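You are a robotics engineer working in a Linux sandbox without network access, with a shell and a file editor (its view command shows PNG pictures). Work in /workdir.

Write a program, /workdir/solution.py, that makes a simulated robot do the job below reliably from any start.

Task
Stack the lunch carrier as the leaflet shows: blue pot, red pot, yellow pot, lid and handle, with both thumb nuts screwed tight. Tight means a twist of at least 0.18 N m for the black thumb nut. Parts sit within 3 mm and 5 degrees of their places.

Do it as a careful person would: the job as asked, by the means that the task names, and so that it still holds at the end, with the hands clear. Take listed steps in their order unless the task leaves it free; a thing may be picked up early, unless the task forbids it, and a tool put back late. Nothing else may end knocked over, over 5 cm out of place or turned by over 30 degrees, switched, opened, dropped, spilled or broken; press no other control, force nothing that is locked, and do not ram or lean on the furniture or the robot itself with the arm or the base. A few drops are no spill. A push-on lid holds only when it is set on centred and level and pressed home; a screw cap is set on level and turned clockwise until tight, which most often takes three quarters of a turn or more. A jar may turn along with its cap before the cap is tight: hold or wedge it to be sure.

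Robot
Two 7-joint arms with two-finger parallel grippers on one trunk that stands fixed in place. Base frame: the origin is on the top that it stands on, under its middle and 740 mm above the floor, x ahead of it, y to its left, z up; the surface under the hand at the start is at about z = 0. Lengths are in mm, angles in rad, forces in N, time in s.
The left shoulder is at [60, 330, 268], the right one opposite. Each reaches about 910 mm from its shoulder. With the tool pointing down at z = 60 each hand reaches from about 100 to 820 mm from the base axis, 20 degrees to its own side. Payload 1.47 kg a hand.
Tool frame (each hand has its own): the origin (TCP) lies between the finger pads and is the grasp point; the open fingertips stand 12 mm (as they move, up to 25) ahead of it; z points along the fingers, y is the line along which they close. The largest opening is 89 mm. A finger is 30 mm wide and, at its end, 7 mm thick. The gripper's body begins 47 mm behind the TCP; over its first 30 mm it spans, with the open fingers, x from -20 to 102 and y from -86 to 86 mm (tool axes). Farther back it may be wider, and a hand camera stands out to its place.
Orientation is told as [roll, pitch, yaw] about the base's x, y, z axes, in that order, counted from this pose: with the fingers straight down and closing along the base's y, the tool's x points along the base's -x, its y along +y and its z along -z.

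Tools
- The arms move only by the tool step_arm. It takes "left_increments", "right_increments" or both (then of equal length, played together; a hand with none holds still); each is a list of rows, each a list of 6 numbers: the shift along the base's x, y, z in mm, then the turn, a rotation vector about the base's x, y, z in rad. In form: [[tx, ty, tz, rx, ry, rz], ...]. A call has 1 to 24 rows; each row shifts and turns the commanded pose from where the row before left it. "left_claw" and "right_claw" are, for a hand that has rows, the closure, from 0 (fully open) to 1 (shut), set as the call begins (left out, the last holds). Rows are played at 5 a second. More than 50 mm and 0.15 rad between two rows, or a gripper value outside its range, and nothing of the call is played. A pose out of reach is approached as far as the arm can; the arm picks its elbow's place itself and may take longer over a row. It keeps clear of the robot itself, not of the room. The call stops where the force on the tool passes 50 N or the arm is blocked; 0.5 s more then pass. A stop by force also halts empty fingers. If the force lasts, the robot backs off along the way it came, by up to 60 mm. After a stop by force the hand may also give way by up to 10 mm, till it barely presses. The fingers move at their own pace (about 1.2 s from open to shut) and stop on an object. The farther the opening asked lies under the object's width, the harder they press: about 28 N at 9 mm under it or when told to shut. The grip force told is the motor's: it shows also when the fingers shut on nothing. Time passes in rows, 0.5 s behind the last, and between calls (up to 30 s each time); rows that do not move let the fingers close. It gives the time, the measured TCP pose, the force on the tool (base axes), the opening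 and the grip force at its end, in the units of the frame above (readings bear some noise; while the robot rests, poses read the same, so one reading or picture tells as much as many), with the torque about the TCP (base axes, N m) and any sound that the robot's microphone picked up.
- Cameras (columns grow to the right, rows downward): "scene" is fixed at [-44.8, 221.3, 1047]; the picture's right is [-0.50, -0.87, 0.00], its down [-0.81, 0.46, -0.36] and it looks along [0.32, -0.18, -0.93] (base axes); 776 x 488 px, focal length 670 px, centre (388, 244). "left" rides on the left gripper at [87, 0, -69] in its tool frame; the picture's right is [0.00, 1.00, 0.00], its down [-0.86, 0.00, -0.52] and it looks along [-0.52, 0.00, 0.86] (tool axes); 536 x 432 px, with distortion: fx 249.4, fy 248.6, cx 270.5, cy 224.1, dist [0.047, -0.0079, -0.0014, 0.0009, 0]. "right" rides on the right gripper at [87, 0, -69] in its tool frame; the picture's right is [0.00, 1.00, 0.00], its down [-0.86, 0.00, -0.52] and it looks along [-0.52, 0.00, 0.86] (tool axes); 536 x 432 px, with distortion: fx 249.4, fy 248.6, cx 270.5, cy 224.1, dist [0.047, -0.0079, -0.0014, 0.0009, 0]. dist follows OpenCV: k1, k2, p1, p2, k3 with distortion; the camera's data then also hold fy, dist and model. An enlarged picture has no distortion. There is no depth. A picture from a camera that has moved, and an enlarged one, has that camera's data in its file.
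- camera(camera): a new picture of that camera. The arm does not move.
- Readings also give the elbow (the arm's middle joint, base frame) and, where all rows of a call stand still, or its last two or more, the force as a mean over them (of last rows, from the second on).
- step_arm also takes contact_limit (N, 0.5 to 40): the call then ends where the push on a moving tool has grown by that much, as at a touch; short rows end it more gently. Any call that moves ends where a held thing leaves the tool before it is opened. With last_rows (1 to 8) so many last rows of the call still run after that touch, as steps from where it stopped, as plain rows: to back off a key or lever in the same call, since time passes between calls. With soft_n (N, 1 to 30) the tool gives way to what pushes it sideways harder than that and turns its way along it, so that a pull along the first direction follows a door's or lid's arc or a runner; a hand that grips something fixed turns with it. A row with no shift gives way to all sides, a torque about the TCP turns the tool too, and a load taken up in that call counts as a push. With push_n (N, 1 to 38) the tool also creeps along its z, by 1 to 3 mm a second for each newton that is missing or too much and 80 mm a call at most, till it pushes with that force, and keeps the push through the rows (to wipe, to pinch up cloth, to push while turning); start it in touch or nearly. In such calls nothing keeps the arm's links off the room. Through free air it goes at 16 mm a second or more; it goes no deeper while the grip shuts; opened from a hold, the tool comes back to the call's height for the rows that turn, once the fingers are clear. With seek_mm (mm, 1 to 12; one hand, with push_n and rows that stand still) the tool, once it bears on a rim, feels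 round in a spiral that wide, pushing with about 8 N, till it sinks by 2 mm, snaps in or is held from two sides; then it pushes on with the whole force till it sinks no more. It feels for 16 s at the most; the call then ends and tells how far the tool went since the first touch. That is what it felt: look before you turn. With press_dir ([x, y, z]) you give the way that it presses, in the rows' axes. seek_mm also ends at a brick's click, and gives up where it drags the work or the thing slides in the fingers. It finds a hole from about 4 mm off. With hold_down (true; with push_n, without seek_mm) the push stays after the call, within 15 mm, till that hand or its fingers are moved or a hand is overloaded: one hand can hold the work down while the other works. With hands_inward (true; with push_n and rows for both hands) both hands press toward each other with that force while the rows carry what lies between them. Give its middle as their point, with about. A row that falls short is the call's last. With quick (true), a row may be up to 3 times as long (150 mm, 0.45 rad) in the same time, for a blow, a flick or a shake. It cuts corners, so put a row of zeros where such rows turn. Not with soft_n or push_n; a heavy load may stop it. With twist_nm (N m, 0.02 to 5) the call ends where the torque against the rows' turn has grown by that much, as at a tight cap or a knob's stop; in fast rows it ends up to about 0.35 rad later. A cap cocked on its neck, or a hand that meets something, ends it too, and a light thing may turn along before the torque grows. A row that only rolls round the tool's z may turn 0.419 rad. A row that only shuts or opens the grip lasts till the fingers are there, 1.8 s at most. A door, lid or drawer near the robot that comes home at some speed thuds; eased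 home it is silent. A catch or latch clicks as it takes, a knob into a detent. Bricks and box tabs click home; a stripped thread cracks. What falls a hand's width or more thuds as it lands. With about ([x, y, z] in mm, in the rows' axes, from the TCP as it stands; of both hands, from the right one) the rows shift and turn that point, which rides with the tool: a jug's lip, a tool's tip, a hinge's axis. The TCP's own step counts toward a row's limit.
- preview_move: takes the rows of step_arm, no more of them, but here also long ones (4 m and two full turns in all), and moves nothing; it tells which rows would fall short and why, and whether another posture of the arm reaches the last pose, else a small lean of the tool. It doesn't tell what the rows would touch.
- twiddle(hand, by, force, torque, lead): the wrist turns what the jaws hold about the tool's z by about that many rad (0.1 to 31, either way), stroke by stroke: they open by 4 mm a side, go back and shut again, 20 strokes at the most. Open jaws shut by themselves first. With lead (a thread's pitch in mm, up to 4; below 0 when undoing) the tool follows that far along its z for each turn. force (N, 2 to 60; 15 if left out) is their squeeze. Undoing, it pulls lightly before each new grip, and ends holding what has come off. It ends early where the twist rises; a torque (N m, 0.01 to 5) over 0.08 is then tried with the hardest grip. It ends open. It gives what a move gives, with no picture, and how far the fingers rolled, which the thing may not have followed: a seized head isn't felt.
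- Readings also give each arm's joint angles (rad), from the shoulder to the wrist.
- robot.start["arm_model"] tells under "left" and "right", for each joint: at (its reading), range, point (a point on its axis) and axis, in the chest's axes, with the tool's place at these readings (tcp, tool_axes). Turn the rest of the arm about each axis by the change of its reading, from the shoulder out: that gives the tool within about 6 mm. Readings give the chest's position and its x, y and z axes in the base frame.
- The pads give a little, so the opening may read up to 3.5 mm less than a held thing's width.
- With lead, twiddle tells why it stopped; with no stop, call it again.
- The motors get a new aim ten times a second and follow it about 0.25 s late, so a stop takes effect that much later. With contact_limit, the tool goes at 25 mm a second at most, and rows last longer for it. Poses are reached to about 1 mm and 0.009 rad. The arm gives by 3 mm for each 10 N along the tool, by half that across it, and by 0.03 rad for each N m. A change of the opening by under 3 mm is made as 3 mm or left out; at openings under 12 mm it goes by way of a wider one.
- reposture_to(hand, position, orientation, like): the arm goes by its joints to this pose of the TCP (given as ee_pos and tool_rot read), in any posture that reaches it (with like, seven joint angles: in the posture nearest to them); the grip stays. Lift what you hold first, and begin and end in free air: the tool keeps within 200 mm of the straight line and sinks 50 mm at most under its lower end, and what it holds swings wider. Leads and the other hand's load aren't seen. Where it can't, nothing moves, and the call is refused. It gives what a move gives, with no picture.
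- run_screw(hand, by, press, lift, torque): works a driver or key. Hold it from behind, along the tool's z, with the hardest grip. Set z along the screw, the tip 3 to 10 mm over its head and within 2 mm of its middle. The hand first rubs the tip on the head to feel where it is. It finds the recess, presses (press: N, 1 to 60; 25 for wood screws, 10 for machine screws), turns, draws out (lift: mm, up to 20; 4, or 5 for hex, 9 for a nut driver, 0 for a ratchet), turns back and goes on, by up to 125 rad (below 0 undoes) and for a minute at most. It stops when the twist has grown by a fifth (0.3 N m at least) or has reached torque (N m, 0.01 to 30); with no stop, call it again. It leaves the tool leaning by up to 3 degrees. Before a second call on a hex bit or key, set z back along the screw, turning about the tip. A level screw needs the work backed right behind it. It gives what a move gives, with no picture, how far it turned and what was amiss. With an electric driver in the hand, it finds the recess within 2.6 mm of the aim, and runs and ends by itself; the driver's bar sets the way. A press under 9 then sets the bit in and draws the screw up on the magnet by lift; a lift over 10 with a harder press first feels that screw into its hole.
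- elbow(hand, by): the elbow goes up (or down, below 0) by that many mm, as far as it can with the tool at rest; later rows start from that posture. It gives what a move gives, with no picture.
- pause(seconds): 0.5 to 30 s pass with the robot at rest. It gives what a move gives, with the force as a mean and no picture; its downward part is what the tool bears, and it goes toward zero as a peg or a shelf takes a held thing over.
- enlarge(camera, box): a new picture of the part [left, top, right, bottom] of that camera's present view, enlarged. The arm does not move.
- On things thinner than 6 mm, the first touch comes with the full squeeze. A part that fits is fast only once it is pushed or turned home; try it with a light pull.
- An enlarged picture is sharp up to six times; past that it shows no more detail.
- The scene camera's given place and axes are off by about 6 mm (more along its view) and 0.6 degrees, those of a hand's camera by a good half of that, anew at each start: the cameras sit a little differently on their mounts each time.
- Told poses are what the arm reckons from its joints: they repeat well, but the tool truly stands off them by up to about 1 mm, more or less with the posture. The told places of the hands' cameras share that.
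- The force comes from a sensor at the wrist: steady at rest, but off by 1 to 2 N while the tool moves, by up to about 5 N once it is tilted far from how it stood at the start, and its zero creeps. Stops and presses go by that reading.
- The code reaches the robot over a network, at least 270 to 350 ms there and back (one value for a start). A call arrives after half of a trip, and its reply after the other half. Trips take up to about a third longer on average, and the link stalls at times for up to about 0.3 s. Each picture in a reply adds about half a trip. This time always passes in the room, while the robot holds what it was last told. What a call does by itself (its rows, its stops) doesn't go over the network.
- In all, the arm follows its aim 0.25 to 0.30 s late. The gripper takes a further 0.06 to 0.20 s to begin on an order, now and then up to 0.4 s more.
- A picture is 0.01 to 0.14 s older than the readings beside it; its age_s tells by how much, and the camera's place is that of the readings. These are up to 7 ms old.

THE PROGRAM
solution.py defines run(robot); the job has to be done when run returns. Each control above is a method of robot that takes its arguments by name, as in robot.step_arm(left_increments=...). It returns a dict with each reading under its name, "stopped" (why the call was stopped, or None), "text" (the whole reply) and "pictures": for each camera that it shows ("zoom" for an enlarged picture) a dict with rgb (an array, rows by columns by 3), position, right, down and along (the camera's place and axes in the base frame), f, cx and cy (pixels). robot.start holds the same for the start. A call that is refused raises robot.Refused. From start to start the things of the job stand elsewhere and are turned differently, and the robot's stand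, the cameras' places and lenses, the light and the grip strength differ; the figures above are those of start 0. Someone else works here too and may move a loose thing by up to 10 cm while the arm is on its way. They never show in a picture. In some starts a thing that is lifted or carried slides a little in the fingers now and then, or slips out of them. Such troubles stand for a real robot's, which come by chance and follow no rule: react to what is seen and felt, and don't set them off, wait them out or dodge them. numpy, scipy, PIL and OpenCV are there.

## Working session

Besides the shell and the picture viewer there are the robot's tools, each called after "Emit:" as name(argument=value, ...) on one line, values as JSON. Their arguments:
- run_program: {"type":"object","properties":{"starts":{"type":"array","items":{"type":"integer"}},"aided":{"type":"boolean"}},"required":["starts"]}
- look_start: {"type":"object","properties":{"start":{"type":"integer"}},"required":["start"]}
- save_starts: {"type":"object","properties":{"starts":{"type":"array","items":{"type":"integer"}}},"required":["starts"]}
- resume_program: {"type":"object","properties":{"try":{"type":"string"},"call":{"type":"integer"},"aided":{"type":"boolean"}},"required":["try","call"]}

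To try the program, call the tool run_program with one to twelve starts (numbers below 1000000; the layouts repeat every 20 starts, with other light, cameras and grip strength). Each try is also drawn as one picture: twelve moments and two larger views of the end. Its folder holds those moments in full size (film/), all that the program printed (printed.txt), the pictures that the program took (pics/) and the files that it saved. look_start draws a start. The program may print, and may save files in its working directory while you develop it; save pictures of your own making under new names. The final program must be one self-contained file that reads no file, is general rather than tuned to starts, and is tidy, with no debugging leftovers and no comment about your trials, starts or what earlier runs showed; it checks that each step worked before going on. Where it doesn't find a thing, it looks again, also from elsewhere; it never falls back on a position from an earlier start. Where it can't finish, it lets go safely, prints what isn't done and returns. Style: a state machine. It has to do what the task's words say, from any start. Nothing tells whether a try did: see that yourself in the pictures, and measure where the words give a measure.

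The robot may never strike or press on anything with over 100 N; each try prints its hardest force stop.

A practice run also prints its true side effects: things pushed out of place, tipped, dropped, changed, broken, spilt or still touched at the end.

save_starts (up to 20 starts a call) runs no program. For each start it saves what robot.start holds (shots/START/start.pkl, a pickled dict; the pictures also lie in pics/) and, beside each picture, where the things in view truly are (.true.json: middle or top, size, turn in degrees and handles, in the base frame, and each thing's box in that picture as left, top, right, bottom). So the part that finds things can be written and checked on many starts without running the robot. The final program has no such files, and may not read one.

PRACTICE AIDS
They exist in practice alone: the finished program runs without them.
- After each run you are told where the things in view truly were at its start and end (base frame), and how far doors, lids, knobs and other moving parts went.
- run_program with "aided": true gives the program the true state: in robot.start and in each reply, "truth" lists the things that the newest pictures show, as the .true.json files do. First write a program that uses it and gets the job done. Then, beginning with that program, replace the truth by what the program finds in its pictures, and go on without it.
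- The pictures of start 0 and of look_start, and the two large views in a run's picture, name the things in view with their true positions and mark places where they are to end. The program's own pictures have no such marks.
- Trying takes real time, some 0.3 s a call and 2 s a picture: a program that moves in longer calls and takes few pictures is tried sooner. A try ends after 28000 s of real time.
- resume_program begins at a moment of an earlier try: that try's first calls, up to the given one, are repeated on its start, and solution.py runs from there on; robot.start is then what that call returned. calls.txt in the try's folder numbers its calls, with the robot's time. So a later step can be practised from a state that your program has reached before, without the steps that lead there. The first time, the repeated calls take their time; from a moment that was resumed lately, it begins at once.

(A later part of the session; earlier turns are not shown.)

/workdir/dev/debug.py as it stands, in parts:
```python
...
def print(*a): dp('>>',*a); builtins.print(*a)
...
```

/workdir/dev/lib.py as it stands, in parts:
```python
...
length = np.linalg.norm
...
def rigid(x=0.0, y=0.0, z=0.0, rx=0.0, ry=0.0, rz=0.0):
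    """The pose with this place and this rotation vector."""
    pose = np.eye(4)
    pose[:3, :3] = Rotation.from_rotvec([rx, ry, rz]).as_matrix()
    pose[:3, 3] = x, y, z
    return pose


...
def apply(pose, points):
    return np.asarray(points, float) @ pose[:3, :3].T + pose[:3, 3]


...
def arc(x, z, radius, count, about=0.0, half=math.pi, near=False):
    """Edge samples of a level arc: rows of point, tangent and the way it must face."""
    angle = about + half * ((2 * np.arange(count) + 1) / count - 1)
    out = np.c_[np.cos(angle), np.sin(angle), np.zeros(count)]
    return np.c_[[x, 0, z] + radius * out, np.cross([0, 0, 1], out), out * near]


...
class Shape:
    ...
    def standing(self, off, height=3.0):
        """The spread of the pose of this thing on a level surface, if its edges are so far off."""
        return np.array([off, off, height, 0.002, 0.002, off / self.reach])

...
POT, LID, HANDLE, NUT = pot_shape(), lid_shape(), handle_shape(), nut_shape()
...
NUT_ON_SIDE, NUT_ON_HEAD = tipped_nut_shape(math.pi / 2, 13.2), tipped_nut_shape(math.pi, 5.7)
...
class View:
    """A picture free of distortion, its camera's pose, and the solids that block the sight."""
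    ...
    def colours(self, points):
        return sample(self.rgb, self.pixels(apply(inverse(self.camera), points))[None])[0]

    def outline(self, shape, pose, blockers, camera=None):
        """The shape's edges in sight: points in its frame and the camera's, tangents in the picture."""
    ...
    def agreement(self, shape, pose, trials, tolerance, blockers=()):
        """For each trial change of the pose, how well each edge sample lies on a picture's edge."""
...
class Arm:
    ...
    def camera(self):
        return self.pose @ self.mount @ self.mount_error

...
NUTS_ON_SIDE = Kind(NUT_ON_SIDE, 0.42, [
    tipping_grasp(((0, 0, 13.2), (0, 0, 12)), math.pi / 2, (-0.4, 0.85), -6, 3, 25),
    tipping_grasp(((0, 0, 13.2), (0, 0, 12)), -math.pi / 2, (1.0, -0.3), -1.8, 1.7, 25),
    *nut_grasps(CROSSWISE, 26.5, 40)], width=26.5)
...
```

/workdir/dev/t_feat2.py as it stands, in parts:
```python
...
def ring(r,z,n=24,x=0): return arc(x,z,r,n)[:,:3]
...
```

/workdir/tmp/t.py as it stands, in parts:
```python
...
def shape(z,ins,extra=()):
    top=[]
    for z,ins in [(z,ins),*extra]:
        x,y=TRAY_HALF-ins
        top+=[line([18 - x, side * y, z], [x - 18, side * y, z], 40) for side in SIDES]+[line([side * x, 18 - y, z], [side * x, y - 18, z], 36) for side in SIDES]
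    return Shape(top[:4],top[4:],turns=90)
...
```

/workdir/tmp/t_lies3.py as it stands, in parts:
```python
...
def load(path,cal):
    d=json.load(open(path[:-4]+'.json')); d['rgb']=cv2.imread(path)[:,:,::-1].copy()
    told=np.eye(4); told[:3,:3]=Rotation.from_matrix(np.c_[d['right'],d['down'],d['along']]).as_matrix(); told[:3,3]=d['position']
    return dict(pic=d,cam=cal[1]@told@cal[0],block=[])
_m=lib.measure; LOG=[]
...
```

```bash
cd /workdir && f(){ grep -v "tw \|true frame\|nut_at.*None" runs/030_start$1/dbg.txt | cut -c1-175 | awk "/$2/{p=1} p{print}" | head -$3; }; echo == 24; f 24 "DROP at . 126" 34; echo == 33; f 33 "DROP at . 389" 16; echo == 35;  f 35 "DROP at . 180" 75
```

```text
== 24
   DROP at [ 126.4 -143.3  220.7]
   extra {'heard': 'thud'}
>> nut: dropped on purpose
642s recover nut 
648s search nut 
   m100 nut_at [ 285.5 -198.2] NUTS [ 284.9 -197.9    8. ]/57.8/t0.0 0.69
   m103 nut_at [ 160.1 -312.4] NUTS_ON_HEAD [ 159.7 -313.6    1.3]/12.2/t0.0 0.56
   m115 nut_at [-56.7  -7.1] NUTS_ON_SIDE [-55.4 -14.5  -5. ]/-28.8/t0.0 0.43
   survey ('right', 190, -170) found ['NUTS[ 284.9 -197.9    8. ]/57.8/t0.0', 'NUTS_ON_HEAD[ 159.7 -313.6    1.3]/12.2/t0.0', 'NUTS_ON_SIDE[-55.4 -14.5  -5. ]/-28.8/t0.0'] tru
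651s approach nut NUTS_ON_HEAD
   grasp right open 38 lean 1.00 yaw -0.21 tip
   m118 nut_at [ 159.7 -313.6] NUTS_ON_HEAD [ 159.4 -314.8    1.1]/12.2/t0.0 0.72
686s pick nut NUTS_ON_HEAD
   extra {'right hand out of reach, approached as far as the arm can': "row 1 (row 1: the arm would meet the robot's body; short by 6.0 mm and 0.0 rad)"}
>> nut: the hand did not get where it was to go
697s recover nut NUTS_ON_HEAD
   extra {'right hand out of reach, approached as far as the arm can': "row 1 (row 1: the arm would meet the robot's body; short by 8.0 mm and 0.0 rad)"}
   extra {'right hand out of reach, approached as far as the arm can': "row 1 (row 1: the arm would meet the robot's body; short by 8.0 mm and 0.0 rad)"}
699s put_down nut NUTS_ON_HEAD
   extra {'right hand out of reach, approached as far as the arm can': "row 1 (row 1: the arm would meet the robot's body; short by 44.0 mm and 0.0 rad)"}
   ! step_arm stopped in row 1 (right hand): the force on the tool changed [173.6, -319.0, 28.5] [1.9, -0.1, 2.3] 27.5
>> nut: the hand did not get where it was to go
713s recover nut NUTS_ON_HEAD
   extra {'right hand out of reach, approached as far as the arm can': "row 1 (row 1: the arm would meet the robot's body; short by 6.0 mm and 0.0 rad)"}
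   extra {'right hand out of reach, approached as far as the arm can': "row 1 (row 1: the arm would meet the robot's body; short by 8.0 mm and 0.0 rad)"}
715s put_down nut NUTS_ON_HEAD
   extra {'right hand out of reach, approached as far as the arm can': "row 1 (row 1: the arm would meet the robot's body; short by 44.0 mm and 0.0 rad)"}
   ! step_arm stopped in row 1 (right hand): the force on the tool changed [173.1, -318.1, 28.1] [1.8, 0.1, 1.7] 26.9
>> nut: the hand did not get where it was to go
729s recover nut NUTS_ON_HEAD
   extra {'right hand out of reach, approached as far as the arm can': "row 1 (row 1: the arm would meet the robot's body; short by 6.0 mm and 0.0 rad)"}
   extra {'right hand out of reach, approached as far as the arm can': "row 1 (row 1: the arm would meet the robot's body; short by 8.0 mm and 0.0 rad)"}
732s put_down nut NUTS_ON_HEAD
   extra {'right hand out of reach, approached as far as the arm can': "row 1 (row 1: the arm would meet the robot's body; short by 44.0 mm and 0.0 rad)"}
== 33
   DROP at [ 389.6 -213.1  107.6]
>> handle: dropped on purpose
434s recover handle 
   extra {'right hand out of reach, approached as far as the arm can': 'row 1'}
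442s search handle 
   survey ('right', 380, -140) found [] true [390,-200,41]/0/t24
   survey ('right', 190, -170) found [] true [390,-200,41]/0/t24
   survey ('left', 370, 150) found [] true [390,-200,41]/0/t24
   survey ('left', 350, 430) found [] true [390,-200,41]/0/t24
   survey ('right', 330, 40) found [] true [390,-200,41]/0/t24
   survey ('right', 360, -380) found [] true [390,-200,41]/0/t24
   survey ('left', 220, 130) found [] true [390,-200,41]/0/t24
   survey ('left', 330, 600) found [] true [390,-200,41]/0/t24
>> handle: it is not to be seen
502s recover handle 
   extra {'left hand out of reach, approached as far as the arm can': 'row 1'}
== 35
   DROP at [ 180.3 -166.3  122.2]
   extra {'heard': 'thud'}
>> nut: dropped on purpose
535s recover nut 
540s search nut 
   m79 nut_at [ 178.3 -113.1] NUTS [ 177.8 -112.7    3.8]/155.9/t0.0 0.69
   m82 nut_at [ 314.4 -185.6] NUTS_ON_SIDE [ 307.9 -181.2   10.2]/-69.7/t0.0 0.55
   survey ('right', 190, -170) found ['NUTS[ 177.8 -112.7    3.8]/155.9/t0.0', 'NUTS_ON_SIDE[ 307.9 -181.2   10.2]/-69.7/t0.0'] true [312,-181,18]/110/t90 [179,-112,8]/-168/t0
543s approach nut 
   grasp right open 36 lean 0.00 yaw -1.47 
   m97 nut_at [ 177.8 -112.7] NUTS [ 178.6 -112.4    0.4]/155.9/t0.0 0.70
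572s pick nut 
   m98 NUT [ 178.9 -112.6   35. ]/155.0/t2.0 sc 0.65 n 118  [312,-181,18]/110/t90 [179,-113,42]/-168/t0
   slid [ 0.4  0.6 -0.3  1.4  1.4  0.9] held [ 0.2  0.  28.5] open 27.6
585s aim nut 
   m99 carrier [420.3 152.2   0.1]/126.8/t0.3 sc 0.47 n 717 [0.49, 0.46] 
   m100 NUT [376.4 212.  211.3]/-172.8/t1.3 sc 0.65 n 118  [312,-181,18]/110/t90 [377,212,218]/-137/t2
   slid [-0.3  0.2 -0.2 -1.5  0.7 -1.3] held [-0.1  0.2 28.3] open 27.6
   m101 FRAME [419.8 152.6   0.4]/126.9/t0.2 sc 0.42 n 296 [0.42, 0.37, 0.46] 
   m102 NUT [375.3 212.4 184.8]/-174.1/t0.1 sc 0.63 n 118  [312,-181,18]/110/t90 [376,212,192]/-138/t2
   slid [ 0.1 -0.3  0.2  0.1 -0.   0.3] held [-0.  -0.  28.4] open 27.6
604s start_nut nut 
   ! step_arm stopped in row 14 (right hand): the force on the tool change [374.5, 213.6, 197.5] [-0.1, -0.1, 0.6] 27.6
   m103 NUT [375.8 212.2 168.4]/-172.7/t1.8 sc 0.59 n 119  [312,-181,18]/110/t90 [376,212,176]/-136/t0
   slid [-0.6  0.4  0.8 -0.3  1.9 -1.3] held [-0.7  0.4 29.2] open 27.6
611s screw nut 
   m104 NUT [375.9 212.  168.2]/-172.2/t0.2 sc 0.66 n 123  [312,-181,18]/110/t90 [376,212,176]/-136/t0
638s screw nut 
   m105 NUT [374.9 212.4 167.6]/-168.4/t0.1 sc 0.69 n 122  [312,-181,18]/110/t90 [376,212,175]/-132/t0
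666s screw nut 
   m106 NUT [374.9 212.6 166.9]/-169.0/t0.1 sc 0.69 n 122  [312,-181,18]/110/t90 [375,213,174]/-133/t0
690s screw nut 
   m107 NUT [374.8 213.2 165.4]/-170.2/t0.1 sc 0.68 n 123  [312,-181,18]/110/t90 [375,213,173]/-134/t0
716s screw nut 
   m108 NUT [373.3 216.9 164.7]/174.3/t0.0 sc 0.68 n 123  [312,-181,18]/110/t90 [374,217,172]/-114/t0
742s screw nut 
   m109 NUT [372.8 217.1 163.6]/173.4/t0.1 sc 0.68 n 122  [312,-181,18]/110/t90 [373,217,171]/-114/t0
768s screw nut 
   m110 NUT [372.4 218.8 162.9]/175.1/t0.1 sc 0.68 n 122  [312,-181,18]/110/t90 [373,219,170]/-113/t0
   ! step_arm stopped in row 5 (right hand): the torque grew by the amount [372.2, 219.2, 192.5] [0.2, -0.1, -0.4] 28.0
774s tighten nut 
   m111 NUT [372.8 218.8 162.1]/163.9/t0.1 sc 0.67 n 122  [312,-181,18]/110/t90 [373,219,169]/-160/t0
788s inspect_nut nut 
   m112 carrier [413.9 158.3   0.3]/124.4/t0.4 sc 0.40 n 475  
   m113 NUT [372.2 219.2 162.5]/118.7/t0.2 sc 0.68 n 119  [312,-181,18]/110/t90 [373,219,169]/-169/t0
790s search nut 
   m116 nut_at [ 316.5 -185.5] NUTS_ON_SIDE [ 307.8 -181.9    9.7]/-69.8/t0.0 0.55
   m131 nut_at [ 127.5 -347.5] NUTS_ON_SIDE [ 113.1 -345.     9.3]/71.3/t0.0 0.47
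   survey ('right', 190, -170) found ['NUTS_ON_SIDE[ 307.8 -181.9    9.7]/-69.8/t0.0', 'NUTS_ON_SIDE[ 113.1 -345.     9.3]/71.3/t0.0'] true [312,-181,18]/110/t90 [373,219,169]
797s approach nut NUTS_ON_SIDE
>> nut: it is out of reach
828s recover nut NUTS_ON_SIDE
842s search nut 
   m134 nut_at [ 316.7 -184.8] NUTS_ON_SIDE [ 308.5 -181.3    7.8]/-69.4/t0.0 0.56
   m137 nut_at [ 121.7 -553.8] NUTS_ON_SIDE [ 110.  -567.7   11.4]/80.1/t0.0 0.48
   survey ('right', 190, -170) found ['NUTS_ON_SIDE[ 308.5 -181.3    7.8]/-69.4/t0.0', 'NUTS_ON_SIDE[ 110.  -567.7   11.4]/80.1/t0.0'] true [312,-181,18]/110/t90 [373,219,169]
846s approach nut NUTS_ON_SIDE
   grasp right open 38 lean -0.40 yaw 2.97 tip
   m152 nut_at [ 110.  -567.7] NUTS_ON_SIDE [ 137.8 -572.1  -11.5]/179.6/t0.0 0.67
875s approach nut NUTS_ON_SIDE
   grasp right open 0 lean 0.00 yaw 1.56 
   m155 nut_at [ 137.8 -572.1] NUTS_ON_SIDE [ 123.5 -566.4    0.7]/-89.1/t0.0 0.60
890s approach nut NUTS_ON_SIDE
   grasp right open 38 lean -0.40 yaw 0.02 tip
>> nut: it is not where it was
905s recover nut NUTS_ON_SIDE
913s search nut 
   extra {'right hand out of reach, approached as far as the arm can': "row 23 (row 23: the arm would meet the robot's body; short by 9.0 mm and 0.122 rad)"}
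   ! step_arm stopped in row 23 (right hand): the arm was blocked (arm nea [110.9, -395.6, 311.6] [1.1, 0.1, -1.1] 88.8
   survey ('right', 190, -170) found [] true [312,-181,18]/110/t90 [373,219,169]/-169/t0
   survey ('right', 380, -140) found [] true [312,-181,18]/110/t90 [373,219,169]/-169/t0
   m197 nut_at [ 313.  -173.6] NUTS_ON_SIDE [ 307.1 -181.9    3.3]/97.6/t0.0 0.37
   m200 nut_at [601.   39.4] NUTS_ON_SIDE [615.2  26.3   7.3]/-34.3/t0.0 0.50
   survey ('left', 370, 150) found ['NUTS_ON_SIDE[ 307.1 -181.9    3.3]/97.6/t0.0', 'NUTS_ON_SIDE[615.2  26.3   7.3]/-34.3/t0.0'] true [312,-181,18]/110/t90 [373,219,169]/-169
962s approach nut NUTS_ON_SIDE
```

```bash
cd /workdir && grep -h "nut_at.*NUTS" runs/030_start*/dbg.txt | wc -l; python - <<'E'
import cv2,numpy as np,glob,re
ims=[]
for d in sorted(glob.glob('runs/030_start*')):
    for l in open(d+'/dbg.txt'):
        m=re.match(r'\s+m(\d+) nut_at .*NUTS_ON_SIDE \[(.*)\].* (\S+)$',l)
        if m:
            im=cv2.imread('%s/m%03d_nutat.jpg'%(d,int(m[1]))); im=cv2.resize((255*(im/255.)**0.6).astype(np.uint8),(134,108),interpolation=cv2.INTER_AREA)
            cv2.putText(im,'%s/%s %s z%.0f'%(d[-2:],m[1],m[3][1:],float(m[2].split()[2])),(1,10),0,0.37,(0,255,0)); ims.append(im)
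while len(ims)%9: ims.append(ims[0]*0)
cv2.imwrite('tmp/a.png',np.vstack([np.hstack(ims[i:i+9]) for i in range(0,len(ims),9)]))
E
```

```text
134
```

View /workdir/tmp/a.png

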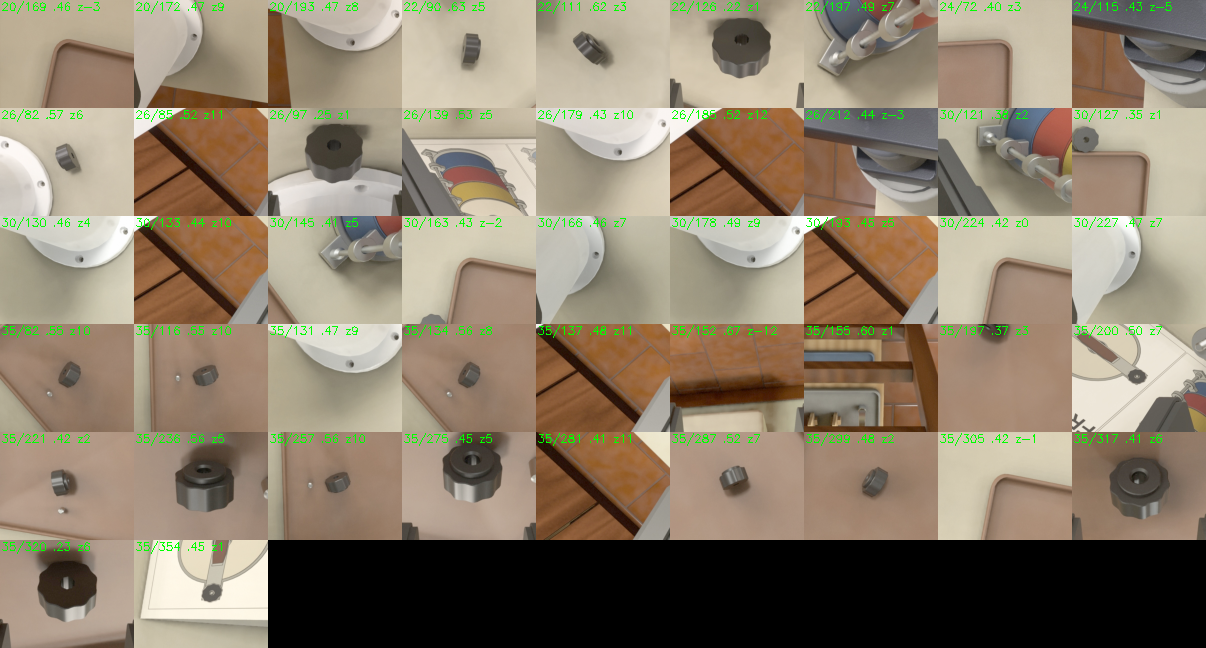

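```bash
cd /workdir && cat > tmp/mk_nutset.py <<'E'
import sys,glob,pickle,re,json; sys.path.insert(0,'/workdir/dev')
from lib import *
out=[]
for d in sorted(glob.glob('runs/030_start*')):
    P=sorted(glob.glob(d+'/pics/*zoom.png')); small=np.array([cv2.resize(cv2.imread(p),(32,26),interpolation=cv2.INTER_AREA) for p in P]).astype(float)
    cal=pickle.load(open(sorted(glob.glob(d+'/state_*'))[-1],'rb'))['arms']
    L=open(d+'/dbg.txt').read().split('\n')
    for i,l in enumerate(L):
        m=re.match(r'\s+m(\d+) nut_at \[(.*?)\] (\S+)',l)
        if not m: continue
        im=cv2.resize(cv2.imread('%s/m%03d_nutat.jpg'%(d,int(m[1]))),(32,26),interpolation=cv2.INTER_AREA)
        p=P[int(np.argmin(abs(small-im).mean((1,2,3))))]
        place=np.array(m[2].split(),float)
        tl=next((x for x in L[i:i+12] if ' true ' in x and ('survey' in x or 'true frame' in x)),'')
        T=[(np.array(a.split(','),float),int(t)) for a,t in re.findall(r'\[(-?\d+,-?\d+,-?\d+)\]/-?\d+/t(\d+)',tl.split('part' if 'true frame' in tl else ' true ')[-1])]
        T=[(c,t) for c,t in T if length(c[:2]-place)<22 and c[2]<40]
        j=json.load(open(p[:-4]+'.json')); hand='left' if 'left' in json.dumps(j) else 'right'
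        out.append(dict(tag=d[-2:]+'/'+m[1],path=p,cal=cal[hand],place=place,true=T[0] if T else None,was=m[3]))
pickle.dump(out,open('tmp/nutset.pkl','wb')); print(len(out),Counter((o['was'],o['true'] and o['true'][1]//45) for o in out)); print(j.keys())
E
python tmp/mk_nutset.py
```

```text
348 Counter({('None', None): 212, ('NUTS', 0): 85, ('NUTS_ON_SIDE', None): 30, ('NUTS_ON_SIDE', 2): 17, ('NUTS_ON_HEAD', 4): 2, ('None', 2): 2})
dict_keys(['position', 'right', 'down', 'along', 'f', 'cx', 'cy', 'age_s'])
```

```bash
cd /workdir && cat > tmp/t_feat.py <<'E'
exec(open('/workdir/tmp/t_lies3.py').read().split("def job")[0])
np.set_printoptions(precision=2,suppress=True,linewidth=200)
def job(o):
    d=load(o['path'],o['cal']); v=View(d['pic'],d['cam']); place=rigid(*o['place'],2.5)
    rolling=np.array([4.5,4.5,3,.002,.25,.3])
    R=[_m(NUT_ON_SIDE,[v],place@rigid(rz=y),rolling,tries=1) for y in np.arange(8)*math.tau/8]
    up=_m(NUT,[v],place,NUT.standing(4.5))
    def feats(shape,f):
        c=apply(f.pose,shape.centre); ring=lambda r,n:v.colours(c+arc(0,0,r,n)[:,:3]@v.camera[:3,:3].T)+5
        inner=np.median(ring(5.5,24),0); outer=ring(21,24)
        _,_,tan=v.outline(shape,f.pose,()); ag=v.agreement(shape,f.pose,np.zeros((1,6)),0.5)[0]
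        n=np.c_[-tan[:,1],tan[:,0]]; w=np.clip(ag,0,1)
        # worst direction
        A=np.arange(6)*math.pi/6; K=(n@np.array([np.cos(A),np.sin(A)]))**8
        return f.score,inner[0]/np.percentile(outer[:,0],30),np.ptp(inner)/inner.mean(),((K*w[:,None]).sum(0)/(K.sum(0)+1e-6)).min()
    best=max(R,key=lambda f:f.score)
    return o['tag'],o['true'] and o['true'][1],o['was'],feats(NUT_ON_SIDE,best),feats(NUT,up)
if __name__=='__main__':
    from multiprocessing import Pool
    S=[o for o in pickle.load(open('tmp/nutset.pkl','rb')) if o['was']!='None' or o['true']]
    R=Pool(2).map(job,S); pickle.dump(R,open('tmp/feat.pkl','wb'))
    print('true side'); [print(r[0],r[2],np.array(r[3])) for r in R if r[1]==90]
    X=np.array([r[3] for r in R if r[1] is None]); print('false',len(X)); print(np.percentile(X,[0,10,50,90,100],axis=0))
    print(*[(r[0],np.array(r[3])) for r in R if r[1] is None and r[3][1]<0.9])
    X=np.array([r[4] for r in R if r[1] is not None and r[1]!=90]); print('upright',len(X)); print(np.percentile(X,[0,10,50,90,100],axis=0))
E
python tmp/t_feat.py
```

```text
true side
22/90 NUTS_ON_SIDE [0.64 0.32 0.16 0.57]
22/111 NUTS_ON_SIDE [0.61 0.27 0.16 0.56]
22/126 NUTS_ON_SIDE [0.65 0.28 0.32 0.6 ]
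26/82 NUTS_ON_SIDE [0.6  0.41 0.2  0.58]
26/97 NUTS_ON_SIDE [0.67 0.25 0.36 0.63]
35/82 NUTS_ON_SIDE [0.41 0.49 0.3  0.34]
35/116 NUTS_ON_SIDE [0.56 0.49 0.45 0.52]
35/134 NUTS_ON_SIDE [0.64 0.5  0.44 0.57]
35/188 None [0.42 0.47 0.11 0.36]
35/197 NUTS_ON_SIDE [0.26 0.38 0.44 0.18]
35/221 NUTS_ON_SIDE [0.35 0.5  0.07 0.32]
35/236 NUTS_ON_SIDE [0.63 0.32 0.23 0.59]
35/239 None [0.24 1.39 0.37 0.14]
35/257 NUTS_ON_SIDE [0.58 0.48 0.44 0.54]
35/275 NUTS_ON_SIDE [0.65 0.21 0.21 0.64]
35/287 NUTS_ON_SIDE [0.54 0.6  0.16 0.49]
35/299 NUTS_ON_SIDE [0.52 0.47 0.13 0.45]
35/317 NUTS_ON_SIDE [0.63 0.36 0.27 0.55]
35/320 NUTS_ON_SIDE [0.65 0.17 0.68 0.62]
false 30
[[0.19 0.56 0.04 0.  ]
 [0.24 0.84 0.04 0.01]
 [0.4  1.09 0.27 0.04]
 [0.5  1.52 1.24 0.27]
 [0.56 1.98 1.3  0.41]]
('26/139', array([0.2 , 0.56, 0.28, 0.  ])) ('30/121', array([0.35, 0.64, 0.22, 0.04])) ('30/127', array([0.27, 0.85, 0.49, 0.03])) ('30/163', array([0.41, 0.87, 0.48, 0.04])) ('30/224', array([0.43, 0.88, 0.49, 0.  ])) ('35/305', array([0.19, 0.79, 0.48, 0.01]))
upright 87
[[0.61 0.27 0.03 0.55]
 [0.66 0.36 0.07 0.61]
 [0.7  0.52 0.14 0.67]
 [0.73 0.81 0.28 0.71]
 [0.76 1.74 0.44 0.74]]
```

```bash
cd /workdir && g(){ grep -v "tw \|nut_at.*None" runs/030_start$1/dbg.txt | cut -c1-165 | grep -B$3 -A$4 -m$5 "$2"; }; echo == 26; g 26 "fingers missed" 6 6 1; echo == 27; g 27 "not where" 4 5 1; g 27 "handle: the hand" 14 3 1;  echo == 30; g 30 "did not get" 4 1 1; echo == 20; g 20 "did not get" 12 1 1; echo == 22; g 22 "lid: the hand" 7 1 1; echo == 35; grep -B2 -A1 "passed\|50 N\|blocked" runs/030_start35/log.txt | cut -c1-230 | head -12
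```

```text
== 26
   survey ('right', 380, -140) found ['LIDS[295.  -57.    7.4]/0.0/t0.0'] true [295,-57,21]/-90/t0
288s approach lid 
   grasp right open 48 lean 0.00 yaw -1.68 
   m33 LID [295.  -56.9   6. ]/0.0/t0.1 sc 0.76 n 153  [295,-57,21]/-90/t0
   true frame [364,128,88]/176/t0 part [295,-57,21]/-90/t0
303s pick lid 
>> lid: the fingers missed it
311s recover lid 
   extra {'right hand out of reach, approached as far as the arm can': 'row 1'}
318s search lid 
   survey ('right', 380, -140) found ['LIDS[ 347.5 -108.     7.3]/-0.0/t0.0'] true [347,-109,21]/-90/t0
322s approach lid 
   grasp right open 48 lean 0.00 yaw -1.68 
== 27
   survey ('right', 380, -140) found ['NUTS[ 317.  -158.    -3.9]/19.9/t0.0'] true [319,-155,13]/-90/t0 [386,161,169]/115/t0
1043s approach nut 
   grasp right open 36 lean 0.00 yaw -1.54 
   true frame [313,148,88]/10/t0 part [411,-154,13]/-86/t0 [386,161,169]/115/t0
>> nut: it is not where it was
1074s recover nut 
1081s search nut 
   m151 nut_at [ 409.6 -156.4] NUTS [ 409.5 -156.5    7.2]/129.5/t0.0 0.66
   survey ('right', 380, -140) found ['NUTS[ 409.5 -156.5    7.2]/129.5/t0.0'] true [411,-154,13]/-86/t0 [386,161,169]/115/t0
1084s approach nut 
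   m52 HANDLE [ 389. -214.   41.]/-0.3/t0.7 sc 0.60 n 169  [391,-213,77]/-1/t0
   slid [ 0.3  0.2  0.1 -0.  -0.1  0.2] held [ 0.6  0.3 63.3] open 17.5
   DROP at [ 388.4 -213.2  175.6]
   extra {'heard': 'thud'}
>> handle: dropped on purpose
545s recover handle 
550s search handle 
   survey ('right', 380, -140) found ['HANDLES[ 387.8 -215.4    5.9]/0.0/t0.1'] true [390,-214,41]/0/t0
556s approach handle 
   grasp right open 42 lean 0.00 yaw -3.14 
   m53 HANDLE [ 388.2 -214.2    6.1]/-0.1/t0.2 sc 0.55 n 223  [390,-214,41]/0/t0
   true frame [312,148,88]/11/t0 part [390,-214,41]/0/t0
573s pick handle 
   ! step_arm stopped in row 5 (right hand): the held thing left the tool; [389.3, -214.2, 103.7] [-0.2, 0.1, 0.2] 0.0
>> handle: the hand did not get where it was to go
583s recover handle 
588s search handle 
   survey ('right', 380, -140) found ['HANDLES[ 386.4 -215.3    5. ]/0.0/t0.1'] true [388,-214,41]/0/t0
== 30
951s approach nut NUTS_ON_SIDE
   grasp right open 38 lean -0.40 yaw -0.15 tip
   ! step_arm stopped in row 18 (right hand): the arm was blocked (arm nea [138.8, -317.9, 314.7] [0.4, -0.2, -0.8] 38.2
   true frame [317,161,88]/95/t0 part [310,234,169]/148/t0 [206,-57,8]/-107/t0
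>> nut: the hand did not get where it was to go
973s recover nut NUTS_ON_SIDE
== 20
   DROP at [ 371.2 -185.9  228.4]
>> handle: dropped on purpose
444s recover handle 
   extra {'right hand out of reach, approached as far as the arm can': 'row 1'}
451s search handle 
   survey ('right', 380, -140) found ['HANDLES[ 370.  -185.7    5. ]/-1.4/t0.0'] true [371,-186,41]/-2/t0
456s approach handle 
   grasp right open 42 lean 0.00 yaw 3.12 
   m46 HANDLE [ 370.1 -185.6    5.3]/-1.5/t0.0 sc 0.56 n 215  [371,-186,41]/-2/t0
   true frame [362,185,88]/-141/t0 part [371,-186,41]/-2/t0
472s pick handle 
   ! step_arm stopped in row 5 (right hand): the held thing left the tool; [370.6, -185.6, 103.9] [0.0, 0.3, 0.3] 0.0
>> handle: the hand did not get where it was to go
481s recover handle 
== 22
396s approach lid 
   extra {'right hand out of reach, approached as far as the arm can': 'row 1'}
   grasp right open 48 lean 0.00 yaw -1.68 
   m41 LID [295.2  -8.2   5.6]/0.0/t0.1 sc 0.77 n 153  [295,-8,21]/-80/t0
   true frame [385,207,88]/-66/t0 part [295,-8,21]/-80/t0
412s pick lid 
   ! step_arm stopped in row 5 (right hand): the held thing left the tool; [295.0, -7.0, 81.9] [0.1, -0.4, 0.6] 0.0
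>> lid: the hand did not get where it was to go
421s recover lid 
== 35
911.7 step_arm r n4 {} | [81.0, -567.7, 100.7] [-0.002, -0.399, 0.016] F[-0.4, -0.5, -0.8] T[0.09, -0.15, 0.07] op40.8 q3 -0.02 q7 1.00 
913.4 step_arm r n4 {} | [23.4, -567.9, 249.4] [-0.002, -0.399, 0.017] F[-0.6, -0.6, -1.0] T[0.11, -0.16, 0.06] op40.8 q3 -0.13 q7 1.07 
919.0 step_arm r n24 {'right_claw': 0.0} | [110.9, -395.6, 311.6] [0.003, -0.061, 2.56] F[1.1, 0.1, -1.1] T[-0.02, 0.14, 0.03] op88.8 q3 -0.00 q7 -0.26 stopped in row 23 (right hand): the arm was blocked (arm near the robot's body
938.8 step_arm r n24 {'right_claw': 0.0} | [403.4, -160.2, 324.2] [0.0, 0.348, -0.702] F[1.1, 0.5, -1.1] T[-0.03, 0.15, 0.1] op88.8 q3 0.01 q7 -2.20 
--
1044.0 step_arm r n1 {'contact_limit': 8} | [310.6, -186.2, 68.6] [-0.007, -0.003, -2.787] F[0.2, -0.1, -0.9] T[0.01, 0.0, 0.03] op0.0 q3 0.92 q7 -0.26 
1047.0 step_arm r n12 {'contact_limit': 3} | [310.6, -186.9, 55.0] [0.001, -0.002, -2.789] F[0.0, -0.3, -0.9] T[0.04, -0.04, 0.03] op0.0 q3 0.96 q7 -0.24 stopped in row 11 (right hand): the force on the tool changed by as much as 
1048.7 step_arm r n14 {'push_n': 4, 'press_dir': [0, 0, -1]} | [311.7, -179.9, 54.9] [0.001, -0.002, -2.789] F[1.1, -0.4, 0.5] T[0.05, -0.01, 0.02] op0.0 q3 0.98 q7 -0.21 stopped in row 4 (right hand): the force on the tool passed
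1050.2 step_arm r n3 {} | [311.2, -179.9, 75.2] [0.001, 0.0, -2.789] F[0.7, -0.1, -1.2] T[0.02, 0.05, 0.02] op0.0 q3 0.92 q7 -0.23 
```

```bash
cd /workdir && grep -v "tw \|nut_at.*None\|true frame\|extra" runs/030_start35/dbg.txt | cut -c1-150 | awk '/^962s/{p=1} p{print}' | grep -v "survey" | head -70
```

```text
962s approach nut NUTS_ON_SIDE
   grasp right open 38 lean 1.00 yaw -2.17 tip
>> nut: it is not where it was
996s recover nut NUTS_ON_SIDE
1004s search nut 
   m221 nut_at [ 317.9 -184.8] NUTS_ON_SIDE [ 309.2 -181.3    1.7]/-71.1/t0.0 0.42
1007s approach nut NUTS_ON_SIDE
   grasp right open 0 lean 0.00 yaw -2.81 
   m236 nut_at [ 309.2 -181.3] NUTS_ON_SIDE [ 310.5 -182.1    5.2]/-69.9/t0.0 0.56
1039s slide nut NUTS_ON_SIDE
   ! step_arm stopped in row 11 (right hand): the force on the tool change [310.6, -186.9, 55.0] [0.0, -0.3, -0.9] 0.0
   ! step_arm stopped in row 4 (right hand): the force on the tool passed  [311.7, -179.9, 54.9] [1.1, -0.4, 0.5] 0.0
1052s search nut NUTS_ON_SIDE
   m257 nut_at [ 317.4 -183.2] NUTS_ON_SIDE [ 308.8 -180.7    9.8]/-69.8/t0.0 0.56
1076s approach nut NUTS_ON_SIDE
   grasp right open 36 lean -0.30 yaw -2.79 
   m275 nut_at [ 308.8 -180.7] NUTS_ON_SIDE [ 311.4 -180.4    5.3]/-69.8/t0.0 0.45
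1108s pick nut NUTS_ON_SIDE
1121s put_down nut NUTS_ON_SIDE
   ! step_arm stopped in row 19 (right hand): the force on the tool change [305.5, -69.0, 36.0] [-1.4, -0.8, 0.0] 26.0
1144s search nut NUTS_ON_SIDE
   m281 nut_at [ 313.  -531.8] NUTS_ON_SIDE [ 318.  -550.1   10.8]/-95.0/t0.0 0.41
   m287 nut_at [316.  -69.8] NUTS_ON_SIDE [308.4 -69.5   7.2]/71.9/t0.0 0.52
1147s approach nut NUTS_ON_SIDE
   grasp right open 38 lean -0.40 yaw -0.09 tip
>> nut: it is not where it was
1181s recover nut NUTS_ON_SIDE
1189s search nut 
   m299 nut_at [309.3 -72.8] NUTS_ON_SIDE [309.7 -70.1   2.4]/-109.4/t0.0 0.48
   m305 nut_at [234.3   8.2] NUTS_ON_SIDE [229.4  -4.7  -0.6]/88.5/t0.0 0.42
1199s approach nut NUTS_ON_SIDE
   grasp right open 38 lean -0.40 yaw -0.34 tip
   m317 nut_at [309.7 -70.1] NUTS_ON_SIDE [308.8 -69.9   5.5]/71.0/t0.0 0.41
1229s approach nut NUTS_ON_SIDE
   grasp right open 38 lean -0.40 yaw 2.81 tip
   m320 nut_at [308.8 -69.9] NUTS_ON_SIDE [308.9 -69.9   5.5]/72.0/t0.0 0.23
1248s pick nut NUTS_ON_SIDE
1261s put_down nut NUTS_ON_SIDE
   ! step_arm stopped in row 19 (right hand): the force on the tool change [298.4, -145.4, 35.1] [-2.6, -1.4, 0.1] 26.0
1284s search nut NUTS_ON_SIDE
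   m323 nut_at [ 304.8 -147.8] NUTS [ 304.1 -148.    -3.3]/12.0/t0.0 0.72
1289s approach nut 
   grasp right open 36 lean 0.00 yaw -1.47 
   m341 nut_at [ 304.1 -148. ] NUTS [ 305.9 -147.6    5.6]/12.0/t0.0 0.72
1318s pick nut 
   m342 NUT [ 305.8 -147.1   41. ]/13.4/t2.0 sc 0.67 n 120  [306,-147,48]/-131/t0 [373,219,169]/-169/t0
   slid [ 0.5 -0.6 -0.4 -0.1  2.  -1.3] held [ 0.6  0.1 27.4] open 28.0
   DROP at [ 305.  -146.9  104.4]
>> nut: dropped on purpose
1337s recover nut 
1342s search nut 
   m345 nut_at [ 302.8 -147.3] NUTS [ 302.4 -147.4   -3.1]/11.6/t0.0 0.71
   m354 nut_at [653.3 -30.2] NUTS_ON_SIDE [668.9 -53.1   1.4]/8.7/t0.0 0.45
1344s approach nut NUTS_ON_SIDE
   grasp right open 38 lean -0.40 yaw 1.72 tip
>> nut: it is not where it was
1379s give_up nut NUTS_ON_SIDE
>> Not done: nut, nut
real 2375 s, cpu 316 s
```

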